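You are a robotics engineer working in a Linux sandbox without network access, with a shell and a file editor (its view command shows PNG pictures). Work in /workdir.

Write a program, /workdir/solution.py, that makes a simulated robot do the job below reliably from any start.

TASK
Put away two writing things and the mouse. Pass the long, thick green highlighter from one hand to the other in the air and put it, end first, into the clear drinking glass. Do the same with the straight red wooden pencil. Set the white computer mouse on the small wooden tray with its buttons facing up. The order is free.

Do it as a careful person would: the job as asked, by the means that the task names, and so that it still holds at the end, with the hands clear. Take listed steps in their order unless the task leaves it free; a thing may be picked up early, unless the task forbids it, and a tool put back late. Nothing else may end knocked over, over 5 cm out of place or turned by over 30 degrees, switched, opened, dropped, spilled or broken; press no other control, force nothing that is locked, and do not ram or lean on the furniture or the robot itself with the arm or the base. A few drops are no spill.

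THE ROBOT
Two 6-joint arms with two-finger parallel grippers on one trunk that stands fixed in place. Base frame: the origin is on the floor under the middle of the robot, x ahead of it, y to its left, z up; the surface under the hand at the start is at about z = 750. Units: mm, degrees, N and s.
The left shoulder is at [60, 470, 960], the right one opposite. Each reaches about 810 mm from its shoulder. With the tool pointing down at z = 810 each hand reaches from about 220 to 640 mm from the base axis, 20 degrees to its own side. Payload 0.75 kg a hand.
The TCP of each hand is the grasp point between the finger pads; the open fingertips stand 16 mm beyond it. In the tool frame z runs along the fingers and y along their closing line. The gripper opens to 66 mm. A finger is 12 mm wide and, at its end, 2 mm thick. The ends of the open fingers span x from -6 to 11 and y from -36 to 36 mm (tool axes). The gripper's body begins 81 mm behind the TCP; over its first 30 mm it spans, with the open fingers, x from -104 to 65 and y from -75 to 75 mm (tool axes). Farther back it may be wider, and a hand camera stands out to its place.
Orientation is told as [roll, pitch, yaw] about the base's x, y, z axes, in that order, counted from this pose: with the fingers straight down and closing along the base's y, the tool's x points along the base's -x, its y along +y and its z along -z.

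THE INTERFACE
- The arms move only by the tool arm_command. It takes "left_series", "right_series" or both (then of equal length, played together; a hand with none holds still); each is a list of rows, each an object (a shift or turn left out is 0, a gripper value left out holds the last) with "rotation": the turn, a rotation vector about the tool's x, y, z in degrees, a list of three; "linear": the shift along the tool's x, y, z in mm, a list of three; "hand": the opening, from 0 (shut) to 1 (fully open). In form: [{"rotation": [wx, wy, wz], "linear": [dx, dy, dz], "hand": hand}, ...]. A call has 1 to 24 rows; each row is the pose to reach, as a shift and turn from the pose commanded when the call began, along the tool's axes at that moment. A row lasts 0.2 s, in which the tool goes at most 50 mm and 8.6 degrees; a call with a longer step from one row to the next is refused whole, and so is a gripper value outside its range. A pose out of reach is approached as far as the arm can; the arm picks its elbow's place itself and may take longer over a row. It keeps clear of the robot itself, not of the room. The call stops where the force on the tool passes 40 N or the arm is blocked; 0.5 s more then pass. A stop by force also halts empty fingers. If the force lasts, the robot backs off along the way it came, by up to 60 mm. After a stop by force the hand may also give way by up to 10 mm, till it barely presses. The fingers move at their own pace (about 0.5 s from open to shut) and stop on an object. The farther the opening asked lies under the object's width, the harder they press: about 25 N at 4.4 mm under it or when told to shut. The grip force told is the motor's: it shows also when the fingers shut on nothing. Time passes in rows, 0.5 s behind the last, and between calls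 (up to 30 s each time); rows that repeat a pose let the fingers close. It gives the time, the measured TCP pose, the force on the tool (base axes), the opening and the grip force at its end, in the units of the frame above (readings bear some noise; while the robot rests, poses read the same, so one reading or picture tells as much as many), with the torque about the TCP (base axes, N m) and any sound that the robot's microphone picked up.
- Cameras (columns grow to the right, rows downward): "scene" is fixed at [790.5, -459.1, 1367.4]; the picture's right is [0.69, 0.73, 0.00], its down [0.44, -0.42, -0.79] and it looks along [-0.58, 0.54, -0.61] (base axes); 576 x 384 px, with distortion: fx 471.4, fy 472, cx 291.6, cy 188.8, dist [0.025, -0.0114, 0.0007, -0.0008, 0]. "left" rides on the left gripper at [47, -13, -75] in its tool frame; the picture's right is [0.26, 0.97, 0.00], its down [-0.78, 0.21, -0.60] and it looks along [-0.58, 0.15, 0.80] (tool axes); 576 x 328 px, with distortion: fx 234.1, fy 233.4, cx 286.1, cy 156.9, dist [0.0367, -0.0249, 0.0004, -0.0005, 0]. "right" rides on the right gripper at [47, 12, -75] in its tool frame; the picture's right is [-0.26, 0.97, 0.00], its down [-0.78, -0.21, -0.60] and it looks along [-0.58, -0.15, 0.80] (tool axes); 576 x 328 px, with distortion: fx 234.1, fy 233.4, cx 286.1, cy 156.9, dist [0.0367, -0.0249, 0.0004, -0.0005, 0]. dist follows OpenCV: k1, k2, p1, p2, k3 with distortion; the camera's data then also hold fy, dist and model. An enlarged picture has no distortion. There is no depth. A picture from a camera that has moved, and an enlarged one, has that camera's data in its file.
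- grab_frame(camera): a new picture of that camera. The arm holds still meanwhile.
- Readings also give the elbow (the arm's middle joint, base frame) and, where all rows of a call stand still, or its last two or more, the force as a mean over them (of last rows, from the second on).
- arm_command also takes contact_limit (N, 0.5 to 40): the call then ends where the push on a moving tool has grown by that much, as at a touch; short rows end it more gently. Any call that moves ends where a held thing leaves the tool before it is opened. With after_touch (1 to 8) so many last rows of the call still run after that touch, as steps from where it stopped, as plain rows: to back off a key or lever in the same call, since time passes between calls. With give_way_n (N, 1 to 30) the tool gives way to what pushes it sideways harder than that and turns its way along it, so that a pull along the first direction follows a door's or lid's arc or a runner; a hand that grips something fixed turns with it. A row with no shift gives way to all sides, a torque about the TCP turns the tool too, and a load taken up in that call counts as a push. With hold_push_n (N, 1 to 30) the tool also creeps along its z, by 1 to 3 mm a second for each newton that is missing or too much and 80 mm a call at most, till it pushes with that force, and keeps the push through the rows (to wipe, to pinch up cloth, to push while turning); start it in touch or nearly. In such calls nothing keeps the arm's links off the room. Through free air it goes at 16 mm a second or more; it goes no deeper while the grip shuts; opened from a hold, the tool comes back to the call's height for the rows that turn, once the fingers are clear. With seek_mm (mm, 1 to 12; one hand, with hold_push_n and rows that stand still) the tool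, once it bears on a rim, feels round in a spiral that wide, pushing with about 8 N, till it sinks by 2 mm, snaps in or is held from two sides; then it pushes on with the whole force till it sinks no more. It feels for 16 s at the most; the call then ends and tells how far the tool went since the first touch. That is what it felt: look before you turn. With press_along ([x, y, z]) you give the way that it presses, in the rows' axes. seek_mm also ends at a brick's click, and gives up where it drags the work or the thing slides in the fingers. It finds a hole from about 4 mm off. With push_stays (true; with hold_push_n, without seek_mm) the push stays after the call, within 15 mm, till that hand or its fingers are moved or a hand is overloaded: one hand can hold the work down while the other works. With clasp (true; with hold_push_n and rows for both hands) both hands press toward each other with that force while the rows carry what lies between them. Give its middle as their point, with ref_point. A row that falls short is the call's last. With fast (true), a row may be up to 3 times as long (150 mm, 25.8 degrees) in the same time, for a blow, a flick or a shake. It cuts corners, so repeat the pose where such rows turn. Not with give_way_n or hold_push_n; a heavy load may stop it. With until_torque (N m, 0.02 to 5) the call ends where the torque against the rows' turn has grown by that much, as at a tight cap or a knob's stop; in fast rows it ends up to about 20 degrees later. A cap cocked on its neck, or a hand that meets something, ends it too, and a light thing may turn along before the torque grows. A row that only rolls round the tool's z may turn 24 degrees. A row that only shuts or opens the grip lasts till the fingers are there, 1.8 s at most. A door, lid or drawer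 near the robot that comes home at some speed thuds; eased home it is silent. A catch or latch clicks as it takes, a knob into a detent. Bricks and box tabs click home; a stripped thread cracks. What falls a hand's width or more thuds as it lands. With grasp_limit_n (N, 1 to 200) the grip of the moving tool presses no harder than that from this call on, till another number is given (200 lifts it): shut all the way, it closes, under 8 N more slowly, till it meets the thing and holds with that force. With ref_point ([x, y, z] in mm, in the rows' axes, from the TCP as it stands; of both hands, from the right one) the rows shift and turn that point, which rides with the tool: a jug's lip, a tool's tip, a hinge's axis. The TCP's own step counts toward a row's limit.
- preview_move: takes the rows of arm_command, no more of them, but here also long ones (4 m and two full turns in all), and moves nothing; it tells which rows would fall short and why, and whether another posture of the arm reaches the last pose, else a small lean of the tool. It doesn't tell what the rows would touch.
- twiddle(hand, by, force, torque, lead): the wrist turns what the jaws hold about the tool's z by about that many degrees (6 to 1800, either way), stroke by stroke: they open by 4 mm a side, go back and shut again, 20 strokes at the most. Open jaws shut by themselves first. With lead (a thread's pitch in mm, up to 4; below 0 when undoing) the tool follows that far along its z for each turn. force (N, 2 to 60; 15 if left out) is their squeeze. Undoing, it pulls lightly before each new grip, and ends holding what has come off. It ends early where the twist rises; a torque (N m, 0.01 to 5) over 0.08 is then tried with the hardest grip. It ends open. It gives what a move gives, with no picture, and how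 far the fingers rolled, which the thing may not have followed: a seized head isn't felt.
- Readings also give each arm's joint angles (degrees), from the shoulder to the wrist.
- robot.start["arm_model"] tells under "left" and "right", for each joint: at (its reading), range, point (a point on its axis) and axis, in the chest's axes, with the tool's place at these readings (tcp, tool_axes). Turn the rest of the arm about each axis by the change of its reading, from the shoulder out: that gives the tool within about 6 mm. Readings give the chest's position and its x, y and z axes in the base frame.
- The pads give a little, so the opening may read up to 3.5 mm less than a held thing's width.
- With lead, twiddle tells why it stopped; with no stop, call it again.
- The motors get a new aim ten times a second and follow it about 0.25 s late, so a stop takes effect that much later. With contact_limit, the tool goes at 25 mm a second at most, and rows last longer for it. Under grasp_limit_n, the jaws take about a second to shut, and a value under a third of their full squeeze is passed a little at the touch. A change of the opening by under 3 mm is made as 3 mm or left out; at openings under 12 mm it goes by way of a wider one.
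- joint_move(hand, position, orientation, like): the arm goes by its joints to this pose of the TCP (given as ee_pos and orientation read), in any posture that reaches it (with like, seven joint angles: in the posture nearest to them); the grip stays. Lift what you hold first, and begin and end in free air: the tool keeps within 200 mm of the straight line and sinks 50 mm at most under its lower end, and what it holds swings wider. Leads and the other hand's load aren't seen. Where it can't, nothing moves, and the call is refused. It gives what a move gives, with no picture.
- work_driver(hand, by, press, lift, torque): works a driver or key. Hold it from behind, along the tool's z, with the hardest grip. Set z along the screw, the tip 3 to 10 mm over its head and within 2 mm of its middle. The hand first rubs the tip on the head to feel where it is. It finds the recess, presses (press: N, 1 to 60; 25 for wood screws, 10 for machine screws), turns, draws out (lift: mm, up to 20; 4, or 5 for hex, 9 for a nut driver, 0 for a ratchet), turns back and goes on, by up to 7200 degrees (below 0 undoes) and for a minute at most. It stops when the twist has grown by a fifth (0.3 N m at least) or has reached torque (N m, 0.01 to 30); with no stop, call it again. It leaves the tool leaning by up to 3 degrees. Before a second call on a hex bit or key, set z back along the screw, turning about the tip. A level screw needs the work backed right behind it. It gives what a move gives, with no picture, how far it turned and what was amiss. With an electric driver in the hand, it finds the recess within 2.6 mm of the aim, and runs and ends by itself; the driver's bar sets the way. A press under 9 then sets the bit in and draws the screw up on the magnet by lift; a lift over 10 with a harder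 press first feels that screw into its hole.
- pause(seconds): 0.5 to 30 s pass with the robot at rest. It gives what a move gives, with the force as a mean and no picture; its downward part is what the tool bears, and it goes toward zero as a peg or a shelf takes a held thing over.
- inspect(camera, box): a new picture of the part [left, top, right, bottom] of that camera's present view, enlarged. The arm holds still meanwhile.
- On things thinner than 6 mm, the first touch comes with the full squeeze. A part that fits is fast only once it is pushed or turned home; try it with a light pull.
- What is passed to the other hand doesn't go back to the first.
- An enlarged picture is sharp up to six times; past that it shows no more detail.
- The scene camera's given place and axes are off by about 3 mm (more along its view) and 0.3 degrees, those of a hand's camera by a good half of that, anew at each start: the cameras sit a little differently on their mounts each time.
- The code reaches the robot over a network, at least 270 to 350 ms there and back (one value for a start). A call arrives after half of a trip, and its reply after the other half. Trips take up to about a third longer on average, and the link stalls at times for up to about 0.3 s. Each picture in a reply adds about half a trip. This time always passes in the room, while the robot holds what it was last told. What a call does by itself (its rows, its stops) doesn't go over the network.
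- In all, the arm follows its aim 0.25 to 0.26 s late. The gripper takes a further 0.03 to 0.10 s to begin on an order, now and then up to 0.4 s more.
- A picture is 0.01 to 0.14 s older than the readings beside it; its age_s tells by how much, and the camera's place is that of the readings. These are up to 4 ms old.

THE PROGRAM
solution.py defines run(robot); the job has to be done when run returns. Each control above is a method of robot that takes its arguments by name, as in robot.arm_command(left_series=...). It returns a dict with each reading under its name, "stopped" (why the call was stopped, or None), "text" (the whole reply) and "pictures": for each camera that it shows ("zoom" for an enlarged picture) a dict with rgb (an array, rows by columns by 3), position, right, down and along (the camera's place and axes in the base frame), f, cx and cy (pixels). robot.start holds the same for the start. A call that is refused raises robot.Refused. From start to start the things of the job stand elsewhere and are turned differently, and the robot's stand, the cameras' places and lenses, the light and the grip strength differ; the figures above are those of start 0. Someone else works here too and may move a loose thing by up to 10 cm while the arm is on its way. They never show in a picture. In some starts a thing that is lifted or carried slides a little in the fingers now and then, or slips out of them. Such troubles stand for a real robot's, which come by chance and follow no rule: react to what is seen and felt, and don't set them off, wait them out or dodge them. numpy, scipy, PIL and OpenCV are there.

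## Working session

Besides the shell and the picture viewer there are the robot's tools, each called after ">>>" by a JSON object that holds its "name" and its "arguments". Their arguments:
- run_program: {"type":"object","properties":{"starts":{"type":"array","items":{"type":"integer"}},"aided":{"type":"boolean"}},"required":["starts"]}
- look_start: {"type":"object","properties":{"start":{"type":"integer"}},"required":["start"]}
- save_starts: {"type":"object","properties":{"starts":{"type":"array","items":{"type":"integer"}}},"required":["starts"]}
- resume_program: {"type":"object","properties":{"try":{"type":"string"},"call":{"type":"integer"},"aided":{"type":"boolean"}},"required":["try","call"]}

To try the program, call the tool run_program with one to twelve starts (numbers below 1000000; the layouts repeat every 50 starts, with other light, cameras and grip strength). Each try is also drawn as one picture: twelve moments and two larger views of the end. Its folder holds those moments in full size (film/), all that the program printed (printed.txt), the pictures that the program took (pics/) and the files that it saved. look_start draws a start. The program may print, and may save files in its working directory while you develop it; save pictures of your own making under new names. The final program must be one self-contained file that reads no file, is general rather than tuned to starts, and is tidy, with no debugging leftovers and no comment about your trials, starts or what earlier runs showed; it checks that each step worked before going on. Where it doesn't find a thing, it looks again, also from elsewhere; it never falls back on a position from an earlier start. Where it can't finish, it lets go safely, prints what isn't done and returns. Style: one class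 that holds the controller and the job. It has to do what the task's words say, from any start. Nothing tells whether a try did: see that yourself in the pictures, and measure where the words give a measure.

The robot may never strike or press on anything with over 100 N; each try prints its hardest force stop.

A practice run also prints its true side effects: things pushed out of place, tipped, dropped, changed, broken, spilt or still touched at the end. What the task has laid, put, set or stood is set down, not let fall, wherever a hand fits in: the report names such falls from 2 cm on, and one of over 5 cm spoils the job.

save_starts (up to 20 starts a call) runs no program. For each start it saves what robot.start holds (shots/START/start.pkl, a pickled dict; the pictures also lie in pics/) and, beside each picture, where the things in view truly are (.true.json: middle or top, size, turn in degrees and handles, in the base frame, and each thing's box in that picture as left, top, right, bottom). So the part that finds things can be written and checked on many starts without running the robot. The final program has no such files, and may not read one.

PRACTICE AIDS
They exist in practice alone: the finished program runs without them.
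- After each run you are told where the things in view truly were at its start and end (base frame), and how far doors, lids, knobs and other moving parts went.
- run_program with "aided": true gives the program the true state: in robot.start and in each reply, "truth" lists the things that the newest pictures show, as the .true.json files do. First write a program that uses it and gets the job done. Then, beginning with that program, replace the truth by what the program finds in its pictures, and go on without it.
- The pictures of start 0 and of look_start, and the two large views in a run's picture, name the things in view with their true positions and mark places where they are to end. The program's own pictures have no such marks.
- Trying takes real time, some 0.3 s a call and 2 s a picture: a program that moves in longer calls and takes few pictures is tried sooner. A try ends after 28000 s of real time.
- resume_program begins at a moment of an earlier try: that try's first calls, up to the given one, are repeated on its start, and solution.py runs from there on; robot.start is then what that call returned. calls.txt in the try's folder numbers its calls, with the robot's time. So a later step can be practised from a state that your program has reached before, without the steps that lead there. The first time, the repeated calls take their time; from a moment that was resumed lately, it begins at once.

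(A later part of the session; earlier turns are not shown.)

```bash
cd /workdir; cat src/g_job.py
```

```text
    def found_in_fingers(self, name):
        """Looks for a held thing at each angle to which it may have swung between the pads."""
        guesses = [frame(PAD, turn(0, angle, 0)) @ frame(-PAD) @ self.in_tool(name) for angle in range(-90, 91, 15)]
        return any(self.adopt(self.view_of(camera, name), name, guesses, 2.5 * SLID, least_sight=0.3)
                   for camera in ("scene", self.holder(name)))

    def verify(self, names, cameras):
        """Measures the named things anew, allowing for a nudge or a slide. Raises if one of them isn't seen."""
        missing = list(names)
        for leeway in (1, 3):
            for name in missing:
                self.loosen(name, leeway * np.array(SLID if self.holder(name) else NUDGED))
            seen = self.confirm(names, cameras)
            missing = [name for name in missing if name not in seen]
            if not missing:
                return
            self.note(self.robot.pause(seconds=0.5))
            self.check_grips()
        if self.holder(missing[0]) and self.found_in_fingers(missing[0]):
            raise RuntimeError(f"the {missing[0]} has shifted in the fingers")
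        raise RuntimeError(f"the {missing[0]} is not where it was expected")

    # ------------------------------------------------------------ picking up and setting down

    @staticmethod
    def grasps(name):
        """Tool poses in the frame of a lying thing, each with a cost for its tilt and its place."""
        thing = THINGS[name]
        rolls = (0, -5, 5, -11, 11) if name in PENS else (0,)
        corners = block((-6, 6), (-thing.opening / 2 - 2, thing.opening / 2 + 2), [0])
        for (rank, (back, up)), flip, pitch, roll in itertools.product(
                enumerate(thing.grips), (0, 180), (0, -10, 10, -21, 21, -32, 32), rolls):
            axes = turn(0, 0, flip) @ turn(roll, 0, 0) @ turn(0, pitch, 0) @ DOWN
            x = back if flip and name in PENS else -back
            tips = np.array([x, 0, 0]) + axes[:, 2] * ((corners @ axes[2]).max() + up - thing.lift) / axes[2, 2]
            yield 3 * rank + abs(pitch) / 16 + abs(roll) / 4, frame(tips - axes @ (PAD[0], 0, FINGERTIP), axes)

    def on_tray(self, name):
        return "tray" in self.anchors and (np.abs(between(self.pose("tray"), self.pose(name))[:2]) < TRAY_HALF).all()

    def plan_grasp(self, name, hands, onward_cost):
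        """The best hand and grasp for a lying thing, counting what is to be done with it afterwards."""
        touchable = [name, "tray"] if self.on_tray(name) else [name]
        obstacles = {hand: self.obstacles(hand, [*touchable, other(hand)]) for hand in hands}

        def cost(option):
            hand, grasp = option
            total = sum(self.cost(hand, raised(self.pose(name) @ grasp, height), obstacles[hand],
                                  THINGS[name].opening, least_gap=3) for height in (0, HOVER)) / 2
            return total + onward_cost(hand, inv(grasp)) if total < np.inf else total

        best, _ = self.cheapest([(tilt, (hand, grasp)) for hand in hands for tilt, grasp in self.grasps(name)], cost)
        if best is None:
            raise RuntimeError(f"the {name} can't be grasped where it lies")
        return best

    def take(self, name, hand):
        """Shuts the fingers on the thing, which lines it up between them, and checks that they hold it."""
        self.relax(hand)
        self.grip(hand, 0)
        if not -5.5 < self.width(hand) - THINGS[name].girth < 3 or self.reading[hand + "_grip_force"] < 8:
            raise RuntimeError(f"the {hand} hand missed the {name}")
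        in_tool = inv(self.pose(hand)) @ self.pose(name)
        along, across = in_tool[:3, 0] * (1, 0, 1), np.array([0, np.copysign(1, in_tool[1, 1]), 0])
        along /= norm(along)
        lined_up = frame(in_tool[:3, 3] * (1, 0, 1), np.c_[along, across, np.cross(along, across)])
        self.attach(name, lined_up, GRIPPED, hand)

    def pick(self, name, hand, grasp):
        self.park(other(hand))
        hover = raised(self.pose(name) @ grasp, HOVER)
        if self.cost(hand, hover, self.obstacles(hand), FULL_OPENING, least_gap=12) < np.inf:
            self.open_wide(hand)
        else:
            self.grip(hand, THINGS[name].opening)
        self.travel(hand, hover)
        self.verify([name], [hand])
        self.grip(hand, THINGS[name].opening)
        for height, tolerance in ((22, 1.5), (5, 1.2)):
            self.slide(hand, raised(self.pose(name) @ grasp, height), tolerance)
            self.verify([name], [hand])
        self.slide(hand, raised(self.pose(name) @ grasp, -TOUCH))
        self.take(name, hand)
        self.withdraw(hand, CARRY)
        self.verify([name], [hand])

    def release(self, name, spread):
        """Opens the fingers a little; the thing stays about where it is."""
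        hand, pose = self.holder(name), self.pose(name)
        self.lay(name, pose, spread)
        self.grip(hand, THINGS[name].loose)

    @staticmethod
    def landing(in_tool, rest):
        """The tool's pose that sets a thing down at this pose, or as near it as the fingertips allow."""
        tool = rest @ inv(in_tool)
        return raised(tool, max(0, TABLE - place(tool, FINGER)[:, 2].min()))

    def rest_cost(self, hand, in_tool, rest, obstacles):
        return sum(self.cost(hand, raised(self.landing(in_tool, rest), up), obstacles) for up in (0, CARRY)) / 2

    def set_aside(self, name):
        """Sets a held thing down on a free part of the table that both hands reach."""
        hand, in_tool, thing = self.holder(name), self.in_tool(name), THINGS[name]
        self.park(other(hand))
        obstacles = self.obstacles(hand)
        leans = [(0, 0), (0, 180), (12, 180), (24, 180)] if name in PENS else [(0, 0)]
        end = self.far_end(name) if name in PENS else np.eye(4)
        options = []
        for x, y, yaw, (pitch, roll) in itertools.product(
                self.inland + np.array([-75, -40, -5, 30]), range(-300, 301, 30), range(0, 360, 30), leans):
            rest = frame(axes=turn(0, 0, yaw) @ turn(0, pitch, 0) @ turn(roll, 0, 0)) @ inv(end)
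            rest[:3, 3] = x, y, TABLE + thing.lift + rest[2, 3]
            far = max(norm(rest[:2, 3] - arm.shoulder[:2]) for arm in self.arms.values())
            options.append((max(0, far - 560) / 15 + pitch / 4 + norm(rest[:3, 3] - self.spot(name)) / 200, rest))
        rest, _ = self.cheapest(options, lambda rest: self.rest_cost(hand, in_tool, rest, obstacles))
        if rest is None:
            raise RuntimeError(f"there is no free place for the {name}")
        self.travel(hand, raised(self.landing(in_tool, rest), CARRY))
        self.slide(hand, raised(self.landing(in_tool, rest), -1), pace=5)
        self.relax(hand)
        self.release(name, LYING)
        self.withdraw(hand, 70)
        self.lay(name, lying(name, rest))

    # ------------------------------------------------------------ the mouse

    def seats(self):
        return [self.pose("tray") @ frame((0, 0, TRAY_SEAT), turn(0, 0, flip)) for flip in (0, 180)]

    def seat_costs(self, hand, in_tool):
        obstacles = self.obstacles(hand, ["mouse", "tray", other(hand)])
        return [self.rest_cost(hand, in_tool, seat, obstacles) for seat in self.seats()]

    def mouse_cost(self, hand, in_tool):
        return min(*self.seat_costs(hand, in_tool), RELAY_COST)

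    def put_mouse(self):
        """Sets the mouse on the tray; or on the table between the hands, where the same hand can't reach both."""
        self.find("tray")
        if not self.holder("mouse"):
            self.find("mouse")
            self.pick("mouse", *self.plan_grasp("mouse", HANDS, self.mouse_cost))
        hand = self.holder("mouse")
        costs = self.seat_costs(hand, self.in_tool("mouse"))
        if min(costs) == np.inf:
            return self.set_aside("mouse")
        aim = lambda height: raised(self.landing(self.in_tool("mouse"), self.seats()[np.argmin(costs)]), height)
        self.travel(hand, aim(CARRY - TRAY_SEAT))
        self.verify(["mouse", "tray"], [hand, "scene"])
        self.slide(hand, aim(10), 1.5)
        self.verify(["mouse", "tray"], [hand, "scene"])
        self.slide(hand, aim(0), pace=4)
        self.release("mouse", SEATED)
        self.withdraw(hand, 70)
        self.check_home("mouse", hand)

    # ------------------------------------------------------------ the pens

    def far_end(self, name, in_tool=None):
        """A frame at the end of a held pen that is far from the fingers, in the pen's own; x leads out of the pen."""
        in_tool = self.in_tool(name) if in_tool is None else in_tool
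        out = np.sign(in_tool[:3, 0] @ (in_tool[:3, 3] - PAD)) * np.array([1, 0, 0])
        up = np.cross(out, in_tool[1, :3])
        up /= norm(up)
        return frame(out * THINGS[name].length / 2, np.c_[out, np.cross(up, out), up])

    def plan_meeting(self, name):
        """Where the giving hand holds the pen out, and the taking hand's pose in the pen's frame."""
        giver, end, in_tool = self.holder(name), self.far_end(name), self.in_tool(name)
        taker, side = other(giver), np.sign(self.arms[giver].shoulder[1])
        around = self.obstacles(giver, [taker])
        below = np.vstack([self.cloud(each)[:, :2] for each in self.anchors if each not in PENS])
        options = []
        for x, y, height, yaw, roll, twist in itertools.product(
                (-90, -50, -10, 30), (-90, -40, 10, 60, 110), (125, 165, 210),
                (-90, -70, -110, -50, -130), (-45, -20, 0, 20, 45), (-90, 90)):
            axes = turn(0, 0, yaw * side) @ turn(roll, 0, 0)
            pen = frame((self.inland + x, y * side, TABLE + height), axes) @ inv(end)
            clasp = end @ frame((-THINGS[name].stub, 0, 0), turn(twist, 0, 0) @ turn(0, -135, 0)) @ frame(-PAD)
            if (pen @ clasp)[2, 2] < 0.1:
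                free = cdist(place(pen, THINGS[name].cloud[::9])[:, :2], below).min()
                risk = abs(x + 10) / 60 + abs(y + 40) / 100 + height / 60 + max(0, 45 - free) / 15
                options.append((risk, (pen, clasp)))

        def cost(option):
            pen, clasp = option
            q = self.posture(giver, pen @ inv(in_tool))
            if q is None or self.posture(taker, pen @ clasp) is None:
                return np.inf
            obstacles = self.obstacles(taker, [name], q)
            return (self.cost(giver, pen @ inv(in_tool), around, least_gap=15)
                    + max(self.cost(taker, pen @ clasp @ frame((0, 0, -back)), obstacles, FULL_OPENING, least_gap=10)
                          for back in (0, BACK_OFF)))

        return self.cheapest(options, cost)[0]

    def hand_over(self, name):
        giver = self.holder(name)
        taker = other(giver)
        self.park(taker)
        plan = self.plan_meeting(name)
        if plan is None:
            self.set_aside(name)
            raise RuntimeError(f"the {name} can't be passed the way it is held")
        meeting, clasp = plan
        aim = lambda back: self.pose(name) @ clasp @ frame((0, 0, -back))
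        self.open_wide(taker)
        self.travel(giver, meeting @ inv(self.in_tool(name)))
        self.verify([name], [giver, "scene"])
        self.travel(taker, aim(BACK_OFF))
        for back in (22, 0, 0):
            self.verify([name], [taker, giver])
            self.slide(taker, aim(back), 1.5)
        self.take(name, taker)
        self.takers[name] = taker
        self.grip(giver, 45)
        self.slide(giver, self.pose(giver) @ frame((0, 0, -BACK_OFF)))
        self.verify([name], [giver, taker])
        self.park(giver)

    def ways_in(self, name):
        """Frames for a pen's lower end, from the foot of the glass, with costs for little room and little lean."""
        radius, glass = THINGS[name].girth / 2, self.spot("glass")
        others = [self.cloud(pen) - glass for pen in PENS if pen in self.done and pen in self.anchors]
        for azimuth, aside, half in itertools.product(range(0, 360, 30), (0, -14, 14, -19, 19), (14, 7)):
            lean = np.degrees(np.arctan2(2 * half, GLASS_TOP - GLASS_FLOOR))
            way = frame(axes=turn(0, 0, azimuth)) @ frame((-half, aside, GLASS_FLOOR + 2), turn(0, 90 + lean, 0))
            shaft = place(way, block(np.linspace(-THINGS[name].length, 0, 40), [0], [0]))
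            walls = min(FLOOR_BORE + 3, TOP_BORE - 2) - np.hypot(half, aside)
            gap = min([walls] + [cdist(shaft, cloud).min() for cloud in others]) - radius
            if gap > 0:
                for spin in range(0, 360, 30):
                    yield max(0, 11 - gap) / 2 + (20 - lean) / 8, way @ frame(axes=turn(spin, 0, 0))

    def plan_insertion(self, name, hand, in_tool):
        """The best frame for the pen's lower end, from the foot of the glass, or None; and its cost."""
        obstacles = self.obstacles(hand, [name, other(hand)])
        glass, from_end = frame(self.spot("glass")), inv(in_tool @ self.far_end(name, in_tool))

        def cost(way):
            over, inside = (glass @ way @ frame((-back, 0, 0)) @ from_end for back in (OVER_RIM, 0))
            if self.posture(hand, inside @ frame((0, 0, -BACK_OFF))) is None:
                return np.inf
            return sum(self.cost(hand, pose, obstacles, THINGS[name].loose, least_gap=2) for pose in (over, inside)) / 2

        return self.cheapest(self.ways_in(name), cost)

    def insert(self, name):
        hand, end = self.holder(name), self.far_end(name)
        way, _ = self.plan_insertion(name, hand, self.in_tool(name))
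        if way is None:
            self.set_aside(name)
            raise RuntimeError(f"the {name} can't be put into the glass the way it is held")
        aim = lambda back: frame(self.spot("glass")) @ way @ frame((-back, 0, 0)) @ inv(self.in_tool(name) @ end)
        self.park(other(hand))
        self.travel(hand, aim(OVER_RIM))
        points = [place(aim(back) @ self.in_tool(name), THINGS[name].cloud) for back in (0, OVER_RIM)]
        points.append(place(self.pose("glass"), GLASS_RIM))
        self.watch(other(hand), self.spot("glass") + (0, 0, 65), name, np.vstack(points))
        for back, tolerance in ((OVER_RIM - 20, 2.5), (12, 2.5), (0, None)):
            self.verify([name, "glass"], [other(hand), "scene", hand])
            self.slide(hand, aim(back), tolerance)
        self.release(name, LEANING)
        self.slide(hand, self.pose(hand) @ frame((0, 0, -BACK_OFF)))
        self.check_home(name, other(hand))

    def pen_cost(self, name, hand, in_tool):
        """How hard it will be to get a pen into the glass after this hand has picked it up like this."""
        if name not in self.takers:
            return max(0, norm(self.arms[other(hand)].shoulder - self.spot("glass")) - 650) / 8
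        if norm((in_tool @ self.far_end(name, in_tool))[:3, 3] - PAD) < GLASS_TOP + 5:
            return RELAY_COST
        return min(self.plan_insertion(name, hand, in_tool)[1], RELAY_COST)

    def put_pen(self, name):
        """Picks a pen up, passes it to the other hand unless that has had it already, and puts it into the glass."""
        self.find("glass")
        if not self.holder(name):
            self.find(name)
            hands = [self.takers[name]] if name in self.takers else HANDS
            self.pick(name, *self.plan_grasp(name, hands, partial(self.pen_cost, name)))
        if name not in self.takers:
            self.hand_over(name)
        self.insert(name)

    # ------------------------------------------------------------ checking and recovering

    def home_poses(self, name):
        """The poses in which a thing may rest where it is to end."""
        if name == "mouse":
            return self.seats()
        radius = THINGS[name].girth / 2
        lean = np.degrees(np.arctan2(FLOOR_BORE + TOP_BORE - 2 * radius - 4, GLASS_TOP - GLASS_FLOOR))
        foot = frame((radius + 2 - FLOOR_BORE, 0, GLASS_FLOOR + radius / 2), turn(0, lean - 90, 0))
        middle = foot @ frame((THINGS[name].length / 2, 0, 0))
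        return [frame(self.spot("glass"), turn(0, 0, azimuth)) @ middle @ frame(axes=turn(0, 0, flip))
                for azimuth in range(0, 360, 30) for flip in (0, 180)]

    def is_home(self, name):
        pose = inv(self.pose(HOMES[name])) @ self.pose(name)
        if name == "mouse":
            return norm(pose[:2, 3]) < 7.5 and abs(pose[0, 0]) > 0.985 and pose[2, 2] > 0.98
        rise = np.sign(pose[2, 0]) * pose[:3, 0] * THINGS[name].length / 2
        low, high = pose[:3, 3] - rise, pose[:3, 3] + rise
        if not low[2] < 35 < GLASS_TOP < high[2]:
            return False
        mouth = low + (high - low) * (GLASS_TOP - low[2]) / (high[2] - low[2])
        return max(norm(low[:2]), norm(mouth[:2])) < TOP_BORE + 4

    def seen_home(self, name, view):
        self.anchors.pop(name, None)
        self.loosen(HOMES[name], NUDGED)
        self.absorb(view, self.anchors)
        spread = SEATED if name == "mouse" else LEANING
        return self.adopt(view, name, self.home_poses(name), spread, least_sight=0.4) and self.is_home(name)

    def check_home(self, name, camera):
        """Counts a thing as done only if a picture shows it resting in its place. Looks from several sides."""
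        home = HOMES[name]
        self.done.discard(name)

        def views():
            yield self.view_of(camera, home)
            for each in HANDS:
                self.park(each)
            yield self.view_of("scene", home)
            nearest = min(HANDS, key=lambda each: norm(self.arms[each].shoulder - self.spot(home)))
            for aside in (0, 35, -35):
                yield self.survey(nearest, self.spot(home) + (0, 0, 40), aside, 60)

        if not any(self.seen_home(name, view) for view in views()):
            self.anchors.pop(name, None)
            raise RuntimeError(f"the {name} is not seen at the {home}")
        self.done.add(name)

    def back_away(self, hand):
        """Takes a hand without a load away from the things; it first lets go of whatever it has shut on."""
        if self.reading[hand + "_grip_force"] > 3:
            self.grip(hand, self.width(hand) + 12)
        if norm(self.spot(hand) - self.parking(hand)[:3, 3]) > 40:
            if not self.attempt(self.slide, hand, self.pose(hand) @ frame((0, 0, -BACK_OFF))):
                self.withdraw(hand, BACK_OFF)

    def recover(self, name):
        """Clears the free hands away. A thing that was lost near its place may have come to rest in it."""
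        free = [hand for hand in HANDS if not self.load(hand)]
        for step, hand in itertools.product((self.back_away, self.park), free):
            self.attempt(step, hand)
        if {name, HOMES[name]} <= set(self.anchors) and len(free) == 2 and (name == "mouse" or name in self.takers):
            if norm((self.spot(name) - self.spot(HOMES[name]))[:2]) < (90 if name in PENS else 40):
                self.attempt(self.check_home, name, "scene")

    def attempt(self, step, *arguments):
        """Runs a step, and tells whether it went through."""
        try:
            step(*arguments)
            return True
        except (RuntimeError, self.robot.Refused) as trouble:
            print(trouble)
            return False

    def put_away(self, name):
        """Tries till the thing is in its place. If it won't go there, it is set down on the table."""
        for tried in range(ATTEMPTS):
            if name in self.done:
                return
            self.variety = 4 * (tried > 1)
            if not (self.attempt(self.put_mouse) if name == "mouse" else self.attempt(self.put_pen, name)):
                self.recover(name)
        for _ in range(ATTEMPTS):
            if self.holder(name) and not self.attempt(self.set_aside, name):
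                self.recover(name)

    def work(self):
        """Puts the things away, looks them over, and makes up for what is amiss."""
        self.attempt(self.prepare)
        for _ in range(2):
            for name in HOMES:
                if not any(map(self.load, HANDS)):
                    self.put_away(name)
            for hand in HANDS:
                if not self.attempt(self.park, hand) and not self.load(hand):
                    self.attempt(self.back_away, hand)
            for name in sorted(self.done):
                self.attempt(self.check_home, name, "scene")
            if len(self.done) == len(HOMES):
                return print("All three things are put away.")
        print("Not done: " + ", ".join(name for name in HOMES if name not in self.done))


def run(robot):
    DeskTidier(robot).work()
```

```bash
cd /workdir; cat src/a_geometry.py src/b_shapes.py src/c_pictures.py
```

```text
"""Puts the mouse on the tray, and passes the highlighter and the pencil into the glass.

One Gaussian belief holds what is not known exactly: the offsets of the joints and the cameras,
and where the things lie on the table or sit in the fingers. Each picture refines it by fitting
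the things' edges. Poses are 4 x 4 frames; lengths are in mm and angles in degrees.
"""
import itertools
from functools import partial
from types import SimpleNamespace as Record

import cv2
import numpy as np
from numpy.linalg import inv, norm
from scipy.ndimage import gaussian_filter1d
from scipy.spatial import ConvexHull
from scipy.spatial.distance import cdist
from scipy.spatial.transform import Rotation

HANDS = ("left", "right")
JOINTS = [0, 1, 3, 4, 5, 6]  # the real joints among the seven readings
TABLE = 750.0
FULL_OPENING = 66.0
FINGERTIP = 16.0  # how far the fingers reach beyond the TCP
DOWN = np.diag([-1.0, 1.0, -1.0])  # the tool's axes at roll = pitch = yaw = 0


# ---------------------------------------------------------------- geometry

def turn(*vector):
    return cv2.Rodrigues(np.radians(np.array(vector, float)))[0]


def frame(origin=(0, 0, 0), axes=np.eye(3)):
    pose = np.eye(4)
    pose[:3, :3], pose[:3, 3] = axes, origin
    return pose


def nudge(six):
    """The frame of a shift and a rotation vector."""
    return frame(six[:3], turn(*six[3:]))


def between(start, end):
    """The shift and rotation vector, in the start's axes, that lead to the end."""
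    step = inv(start) @ end
    return np.r_[step[:3, 3], Rotation.from_matrix(step[:3, :3]).as_rotvec(degrees=True)]


def place(pose, points):
    return np.asarray(points, float) @ pose[:3, :3].T + pose[:3, 3]


def heading(vector):
    return np.degrees(np.arctan2(vector[1], vector[0]))


def direction(azimuth, elevation=0):
    return turn(0, 0, azimuth) @ turn(0, -elevation, 0)[:, 0]


def raised(pose, height):
    return frame((0, 0, height)) @ pose


def other(hand):
    return HANDS[1 - HANDS.index(hand)]


def block(xs, ys, zs):
    return np.array(list(itertools.product(xs, ys, zs)), float)


def ring(x, radius, count=24):
    """A closed circle round the x axis."""
    angle = np.linspace(0, 2 * np.pi, count + 1)
    return np.c_[np.full(count + 1, x), radius * np.cos(angle), radius * np.sin(angle)]


def solid(corners):
    """A convex body: its corners, its face planes and points along its edges."""
    hull = ConvexHull(corners)
    sides = np.unique(np.sort(np.vstack([hull.simplices[:, pair] for pair in ([0, 1], [1, 2], [2, 0])])), axis=0)
    cloud = np.vstack([np.linspace(a, b, 2 + int(norm(a - b) / 45)) for a, b in hull.points[sides]])
    return Record(corners=hull.points[hull.vertices], planes=np.unique(hull.equations.round(4), axis=0),
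                  cloud=np.unique(cloud.round(1), axis=0))


def outside(body, points):
    """How far, at least, each point lies outside a convex solid."""
    return (points @ body.planes[:, :3].T + body.planes[:, 3]).max(-1)


def screened(body, eye, points, margin):
    """Whether the grown solid stands between the eye and each point."""
    height = body.planes[:, :3] @ eye + body.planes[:, 3] - margin
    rate = (points - eye) @ body.planes[:, :3].T + 1e-9
    crossing = -height / rate
    return np.where(rate < 0, crossing, 0).max(1).clip(0) < np.where(rate > 0, crossing, 1).min(1).clip(None, 1)


# ---------------------------------------------------------------- shapes

def outline(shade, points, span=(-np.inf, np.inf)):
    """The silhouette of a convex part that is strong in a shade, as far as it lies in a span of x."""
    return Record(kind="outline", shades=shade.split(), points=points, span=span)


def border(shade, points, core=None):
    """A fixed curve with the shade on one side. It shows where it faces away from its core."""
    return Record(kind="border", shades=[shade], points=np.array(points, float), core=core)


def line(width, points, core=None):
    """A thin dark line."""
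    return Record(kind="line", shades=["dark"], points=np.array(points, float), core=core, width=width)


def band(shade, x, radius, side):
    """The end of a pen's coloured stretch, which goes on to the given side."""
    return border(shade, ring(x, radius)[::-side], (x, 0, 0))


def oval(length, width, power, count):
    """A closed curve between an ellipse (power 2) and a rectangle."""
    angle = np.linspace(0, 2 * np.pi, count + 1)
    circle = np.c_[np.cos(angle), np.sin(angle)]
    return np.sign(circle) * np.abs(circle) ** (2 / power) * [length / 2, width / 2]


def mouse_top(plan):
    """The points of the mouse's dome over these places; x points to the buttons."""
    share = (np.abs(plan / [55.4, 28.3]) ** 3.3).sum(1) ** (1 / 3.3)
    return np.c_[plan, 3.5 + (16 - plan[:, 0] / 58) * (1 - share.clip(0, 1) ** 2.75) ** (1 / 2.75)]


MOUSE_SHELL = np.vstack([mouse_top(oval(110.8, 56.6, 3.3, 36) * size) for size in (1, 0.99, 0.96, 0.9, 0.8, 0.6, 0.3)])
MARKER_BARREL = np.vstack([ring(-54, 7.4), ring(56, 8.1), ring(58.6, 7), ring(59.7, 4.5)])
OPAQUE = {"mouse": solid(MOUSE_SHELL[::3]), "highlighter": solid(np.vstack([ring(-61, 8, 8), ring(61, 8, 8)]))}
GLASS_RIM = ring(91.5, 39, 48)[:, [1, 2, 0]]
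TRAY_BOX = block((-59.6, 59.6), (-39.6, 39.6), (0.3, 11.5))

# lift: height of the thing's origin when it lies on the table
# opening, loose: of the fingers, to pick it up and to let it go
# grips: how far behind its middle and how high over its underside the fingertips close, the best first
# stub: how much of a pen stays behind the fingers of the hand that takes it over
# patch: shades, height, length, width and squareness of the outline to search for
THINGS = {
    "highlighter": Record(
        lift=8.5, length=122, girth=17, opening=31, loose=31, stub=18,
        grips=[(25, 0), (42, 0), (5, 0), (25, 3), (42, 3)], patch=("green", 8.5, 114, 17, 10),
        cloud=np.vstack([ring(x, 8.5, 6) for x in np.linspace(-61, 61, 13)]),
        edges=[outline("green", MARKER_BARREL, (-50, 54)), outline("green", MARKER_BARREL, (57, 62)),
               band("green", -54, 7.4, 1), band("green", 14.3, 8, -1), band("green", 17.9, 8, 1)]),
    "pencil": Record(
        lift=4, length=174, girth=8, opening=22, loose=24, stub=28,
        grips=[(25, 0), (45, 0), (5, 0), (62, 0)], patch=("red", 4, 133, 8, 10),
        cloud=np.vstack([ring(x, 4, 4) for x in np.linspace(-87, 87, 22)]),
        edges=[outline("red", np.vstack([ring(-63, 3.2), ring(72.3, 3.2)]), (-61, 67)),
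               outline("red", np.vstack([ring(-85.8, 3.5), ring(-77.3, 3.5)])),
               band("red", -63, 3.2, 1), band("red", 72.3, 3.2, -1)]),
    "mouse": Record(
        lift=0, girth=58, opening=66, loose=60.8, grips=[(4, 0), (4, 3), (18, 0), (18, 3), (4, 6)],
        patch=("blue white", 9, 112, 58, 2.8), cloud=MOUSE_SHELL[::2],
        edges=[*(outline("blue light dark", MOUSE_SHELL, span) for span in ((-60, -35), (-35, 35), (35, 60))),
               line(0.5, mouse_top(np.linspace((12.2, -22), (12.2, 22), 13)), (12, 0, -25)),
               line(0.5, mouse_top(np.linspace((13, 0), (48, 0), 10)), (20, 0, -60))]),
    "tray": Record(
        lift=0, patch=("brown", 8, 120, 80, 20), cloud=block(np.linspace(-60, 60, 13), np.linspace(-40, 40, 9), [12]),
        edges=[outline("brown", TRAY_BOX, span) for span in ((-61, -59), (-59, 59), (59, 61))]),
    "glass": Record(
        lift=0, patch=("thread", 91.5, 78, 78, 2),
        cloud=np.vstack([ring(z, 40)[:, [1, 2, 0]] for z in (30, 50, 70, 92)]),
        edges=[line(2.5, GLASS_RIM[start:start + 17], (0, 0, -9000)) for start in (0, 16, 32)]),
}

FINGER_SECTIONS = ((16, -3, 9, 0, 2), (-15, -13, 18, 2, 17), (-55, -25, 33, 6, 27), (-76, -25, 33, 6, 27))
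FINGER = np.vstack([block(s[1:3], s[3:5], s[:1]) for s in FINGER_SECTIONS])  # y counts from the pad
FINGERS = {side: solid(FINGER * [1, side, 1]) for side in (1, -1)}
FINGER_EDGE = np.array([[-10.4, 2.3, -10], [-1.3, -0.1, 16], [8, -0.1, 16], [8.3, 1.4, 16], [13.2, 14.1, -10]])
PALM = [solid(corners) for corners in (
    block((-35, 35), (-75, 75), (-103, -78)),      # rail
    block((-104, -30), (-28, 28), (-145, -92)),    # box on the back
    block((35, 70), (-30, 30), (-100, -70)),       # camera
    block((-38, 38), (-45, 45), (-240, -103)))]    # wrist


def finger_edges(width):
    """The outlines of both fingers as the hand's own camera sees them."""
    points = FINGER_EDGE + [0, width / 2, 0]
    return [border("dark", points), border("dark", points[::-1] * [1, -1, 1])]


def lying(name, pose):
    """The pose of a thing that lies on the table right under this one."""
    return frame((*pose[:2, 3], TABLE + THINGS[name].lift), turn(0, 0, heading(pose[:3, 0])))


PENS = ("highlighter", "pencil")
HOMES = {"mouse": "tray", "highlighter": "glass", "pencil": "glass"}
GLASS_FLOOR, GLASS_TOP = 12.0, 92.0
FLOOR_BORE, TOP_BORE = 31.0, 37.0  # the glass's inner radii
TRAY_HALF = (60.0, 40.0)  # half its length and width
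TRAY_SEAT = 9.0  # between the tray's floor and its rim, on which the ends of the mouse come to rest
PAD = np.array([3.0, 0.0, 7.0])  # the middle of the pads in the tool's frame
FIXED_OBSTACLES = np.vstack([
    block(range(620, 760, 35), range(-600, 601, 30), [TABLE + 65]),  # the clutter at the back of the table
    block([172], range(-600, 601, 20), (800, 830, 858)),             # the front and the top of the robot's trunk
    block((100, 135), range(-330, 331, 30), [858])])

HOVER = 45      # height of the fingertips for the look before a grasp
TOUCH = 2.5     # how far under the table the fingertips are aimed, to be sure that they reach it
CARRY = 36      # height at which a thing is carried over the table
BACK_OFF = 55   # how far a hand stays back from a pen before it takes it and after it lets go
OVER_RIM = 120  # from the floor of the glass to where a pen's lower end starts its way in
RELAY_COST = 7  # of setting a thing down on the way, to take it anew
ATTEMPTS = 7    # for each thing

# Standard deviations of shifts and turns
SCENE_ERROR = [4, 4, 6, 0.35, 0.35, 0.35]
ARM_ERRORS = {"joints": [2, 1.2, 1.2, 4, 2.5, 4], "lens": [1.3, 1.3, 2.5, 0.2, 0.2, 0.2],
              "play": [0.8, 0.8, 0.8, 0.12, 0.12, 0.12]}
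LYING = [6, 6, 0.1, 0.1, 0.1, 5]
PROPPED = [8, 8, 6, 7, 7, 6]
NUDGED = [1.5, 1.5, 0, 0, 0, 1.5]
GRIPPED = [2, 0.4, 1.5, 1, 3, 1]
SLID = np.array([4, 0.2, 2.5, 0.5, 5, 0.5])
LEANING = [4, 7, 7, 0.1, 9, 9]
SEATED = [4, 4, 3, 2, 3, 4]

# Each view's azimuth from the arm's own, elevation, distance and spin
CALIBRATION_VIEWS = [(0, 75, 360, 0), (10, 80, 290, 70), (-35, 52, 300, 20),
                     (0, 88, 260, -20), (35, 52, 300, -30), (0, 70, 280, -80)]

PLAN_CELL = 2.0      # things are searched for in a plan of the table with cells of this size
PLAN_MARGIN = 50     # cells along the plan's sides in which no thing's middle is looked for
GOOD_SUPPORT = 0.62  # share of a thing's visible edges that a picture has to show
MOST_SURPRISE = 45   # squared standard deviations by which one picture may move the belief


# ---------------------------------------------------------------- pictures

def blurred(image, sigma):
    return cv2.GaussianBlur(image, (0, 0), sigma)


def gradient(image):
    return np.stack(np.gradient(image, axis=(0, 1)), -1)


def develop(picture):
    """Takes the distortion out of a picture and splits it into the shades that the things stand out in."""
    focal = np.array([picture["f"], picture.get("fy", picture["f"])])
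    centre = np.array([picture["cx"], picture["cy"]])
    rgb = np.asarray(picture["rgb"], np.float32)
    if picture.get("dist") is not None:
        lens = np.array([[focal[0], 0, centre[0]], [0, focal[1], centre[1]], [0, 0, 1]])
        grid = cv2.initUndistortRectifyMap(lens, np.array(picture["dist"]), None, lens, rgb.shape[1::-1], cv2.CV_32FC1)
        rgb = cv2.remap(rgb, *grid, cv2.INTER_CUBIC, borderMode=cv2.BORDER_REPLICATE).clip(0)
    rgb = blurred(rgb, 0.7)
    grey = rgb.mean(2)
    rgb /= np.median(rgb[grey >= np.percentile(grey, 70)], 0) + 1
    red, green, blue = rgb.transpose(2, 0, 1)
    grey = rgb.mean(2)
    dark = -np.log(grey + 0.08)
    shades = {
        "green": 3 * (green - np.maximum(red, blue)) / (green + red + 0.3),
        "red": 2 * (red - green) / (red + green + 0.3),
        "brown": 3 * (red - blue) / (red + blue + 0.3),
        "blue": blurred(30 * (blue - (red + green) / 2) / (grey + 0.5), 1).clip(-1, 1.5),
        "white": np.float32((grey > 0.35) & (np.ptp(rgb, axis=2) < 0.2 * grey + 0.03)),
        "dark": dark,
        "light": 2.5 * grey.clip(0, 1.15),
        "thread": 6 * cv2.morphologyEx(dark, cv2.MORPH_TOPHAT, np.ones((7, 7), np.uint8)),
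    }
    axes = Rotation.from_matrix(np.c_[picture["right"], picture["down"], picture["along"]]).as_matrix()
    return Record(shades=shades, focal=focal, centre=centre, size=np.array(grey.shape[::-1]),
                  pose=frame(picture["position"], axes))


def pixels(view, points):
    """Where points that are given in the camera's axes show."""
    return points[..., :2] / np.maximum(points[..., 2:], 5) * view.focal + view.centre


def sample(image, where):
    where = where.astype(np.float32)
    return cv2.remap(image, where[..., 0], where[..., 1], cv2.INTER_LINEAR, borderMode=cv2.BORDER_REPLICATE)


def trace(view, pose, edge):
    """Points along an edge of a thing at this pose before the camera, and the edge's normals in the picture."""
    points = edge.points
    flat = pixels(view, place(pose, points))
    if edge.kind == "outline":
        order = cv2.convexHull(flat.astype(np.float32), returnPoints=False)[:, 0]
        points, flat = points[np.r_[order, order[0]]], flat[np.r_[order, order[0]]]
    steps = np.diff(flat, axis=0)
    lengths = norm(steps, axis=1) + 1e-9
    ends = np.r_[0, np.cumsum(lengths)]
    marks = np.arange(0.5, ends[-1], max(1.0, ends[-1] / 1500))
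    piece = np.searchsorted(ends, marks) - 1
    points = points[piece] + np.diff(points, axis=0)[piece] * ((marks - ends[piece]) / lengths[piece])[:, None]
    normals = steps[piece, ::-1] * [1, -1] / lengths[piece, None]
    seen = place(pose, points)
    shows = (seen[:, 2] > 25) & (np.abs(pixels(view, seen) - view.size / 2) < view.size / 2 - 5).all(1)
    if edge.kind == "outline":
        shows &= (points[:, 0] > edge.span[0]) & (points[:, 0] < edge.span[1])
    elif edge.core is not None:
        facing = seen - place(pose, edge.core)
        shows &= (facing * seen).sum(1) < -0.42 * norm(facing, axis=1) * norm(seen, axis=1)
    keep = np.flatnonzero(shows)
    keep = keep[::max(1, round(np.sqrt(len(keep)) / 5))]
    return points[keep], normals[keep]


def edge_evidence(view, edge, where, normals, reach, blur, scale):
    """From 0 to 1: how much the picture looks like the edge, each half pixel along the normals."""
    offsets = np.arange(-2 * (reach + 12), 2 * (reach + 12) + 1) / 2
    rays = where[:, None] + offsets[:, None] * normals[:, None]
    sideways = normals[:, None, ::-1] * [-1, 1]
    strength = 0
    for shade in edge.shades:
        profile = sum(sample(view.shades[shade], rays + s * sideways) for s in (-1.2, 0, 1.2)) / 3
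        if edge.kind == "line":
            profile = gaussian_filter1d(profile, blur + 0.3 * edge.width * scale)
            flank = int(min(3 + 2 * blur + 1.4 * edge.width * scale, 20))
            peak = profile - np.maximum(np.roll(profile, flank, 1), np.roll(profile, -flank, 1))
            answer = peak * (1 + blur) * (2 + 4 / edge.width)
        else:
            answer = -gaussian_filter1d(profile, 2 * blur, order=1) * (blur + 1) * 7.5
        strength = strength + answer[:, 24:-24].clip(0)
    return strength / (strength + 0.5)


def best_shift(slopes, weights, evidence, start, reach, rng):
    """Searches the whitened state for the step that lays the most edge points on evidence."""
    _, gains, ways = np.linalg.svd(slopes * np.sqrt(weights / weights.sum())[:, None], full_matrices=False)
    count = max(1, np.count_nonzero(gains > 0.05))
    ways, spread = ways[:count], 1 / np.sqrt(1 + (4 * gains[:count] / reach) ** 2)
    effect, known, rows = ways @ slopes.T, ways @ start, np.arange(len(slopes))

    def best(steps):
        column = np.rint(2 * (steps @ effect + reach)).astype(int).clip(0, evidence.shape[1] - 1)
        return steps[np.argmax(evidence[rows, column] @ weights - 0.5 * ((known + steps) ** 2).sum(1))]

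    step = np.zeros(count)
    for size in (1.3, 1, 0.5, 0.25):
        step = best(step + np.vstack([np.zeros(count), rng.normal(size=(800, count)) * spread * size]))
    for way in list(np.diag(spread)) * 2:
        step = best(step + np.linspace(-3, 3, 49)[:, None] * way)
    return step @ ways


def plan_evidence(view, where, shade):
    """How much each of these places looks like a piece of an outline, for 16 ways that the outline may face."""
    ways = [direction(22.5 * k)[:2] for k in range(16)]
    plan = sample(view.shades[shade], where)
    plan = 3 * blurred(plan, 1) if shade == "blue" else 1.5 * blurred((plan - 0.1).clip(0), 0.8)
    plan -= blurred(plan, 5)
    if shade == "thread":
        return np.array([np.tanh(3 * plan)] * len(ways))
    slope = gradient(plan)
    evidence = np.array([np.tanh(-10 * slope @ way) for way in ways])
    if shade == "blue":  # a white thing's tint is faint, so the shadow round its foot counts as well
        curvature = gradient(gradient(blurred(sample(view.shades["dark"], where), 1.5)))
        evidence += [np.tanh(-150 * curvature @ way @ way) for way in ways]
    return evidence


def outline_scores(evidence, length, width, power):
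    """For each inner cell of the plan: the mean evidence along an outline round it at its best turn, and that turn."""
    curve = oval(length, width, power, 20000)
    run = np.r_[0, np.cumsum(norm(np.diff(curve, axis=0), axis=1))]
    picks = np.searchsorted(run, np.linspace(0, run[-1], 49)[:-1] + 1).clip(1)
    points, normals = curve[picks], (curve[picks] - curve[picks - 1])[:, ::-1] * [1, -1]
    rows, columns = np.subtract(evidence.shape[1:], 2 * PLAN_MARGIN)
    yaws = np.arange(0, 180, 180 if length == width else 3 if width < 20 else 6)
    scores = np.zeros((len(yaws), rows, columns), np.float32)
    for score, yaw in zip(scores, yaws):
        spin = turn(0, 0, yaw)[:2, :2].T
        for (i, j), normal in zip(np.rint(points @ spin / PLAN_CELL).astype(int) + PLAN_MARGIN, normals @ spin):
            score += evidence[round(heading(normal) / 22.5) % 16, i:i + rows, j:j + columns]
    return scores.max(0) / len(points), yaws[scores.argmax(0)]


def patches(view, camera, thing):
    """Yields the places on the table, the likeliest first, where the picture has an outline like the thing's."""
    shades, height, *shape = thing.patch
    xs, ys = np.arange(40, 840, PLAN_CELL), np.arange(-660, 660, PLAN_CELL)
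    inner = slice(PLAN_MARGIN, -PLAN_MARGIN)
    seen = place(inv(camera), block(xs, ys, [TABLE + height])).reshape(len(xs), len(ys), 3)
    where = pixels(view, seen)
    inside = (seen[..., 2] > 25) & (np.abs(where - view.size / 2) < view.size / 2).all(2)
    for shade in shades.split():
        score, yaw = outline_scores(np.float32(plan_evidence(view, where, shade) * inside), *shape)
        if "white" in shades:
            score *= 5 * (blurred(sample(view.shades["white"], where) * inside, 6)[inner, inner] - 0.8).clip(0)
        for _ in range(4):
            i, j = np.unravel_index(score.argmax(), score.shape)
            if score[i, j] > 0.15:
                yield frame((xs[inner][i], ys[inner][j], TABLE + thing.lift), turn(0, 0, yaw[i, j]))
            score[max(i - 20, 0):i + 21, max(j - 20, 0):j + 21] = 0
```

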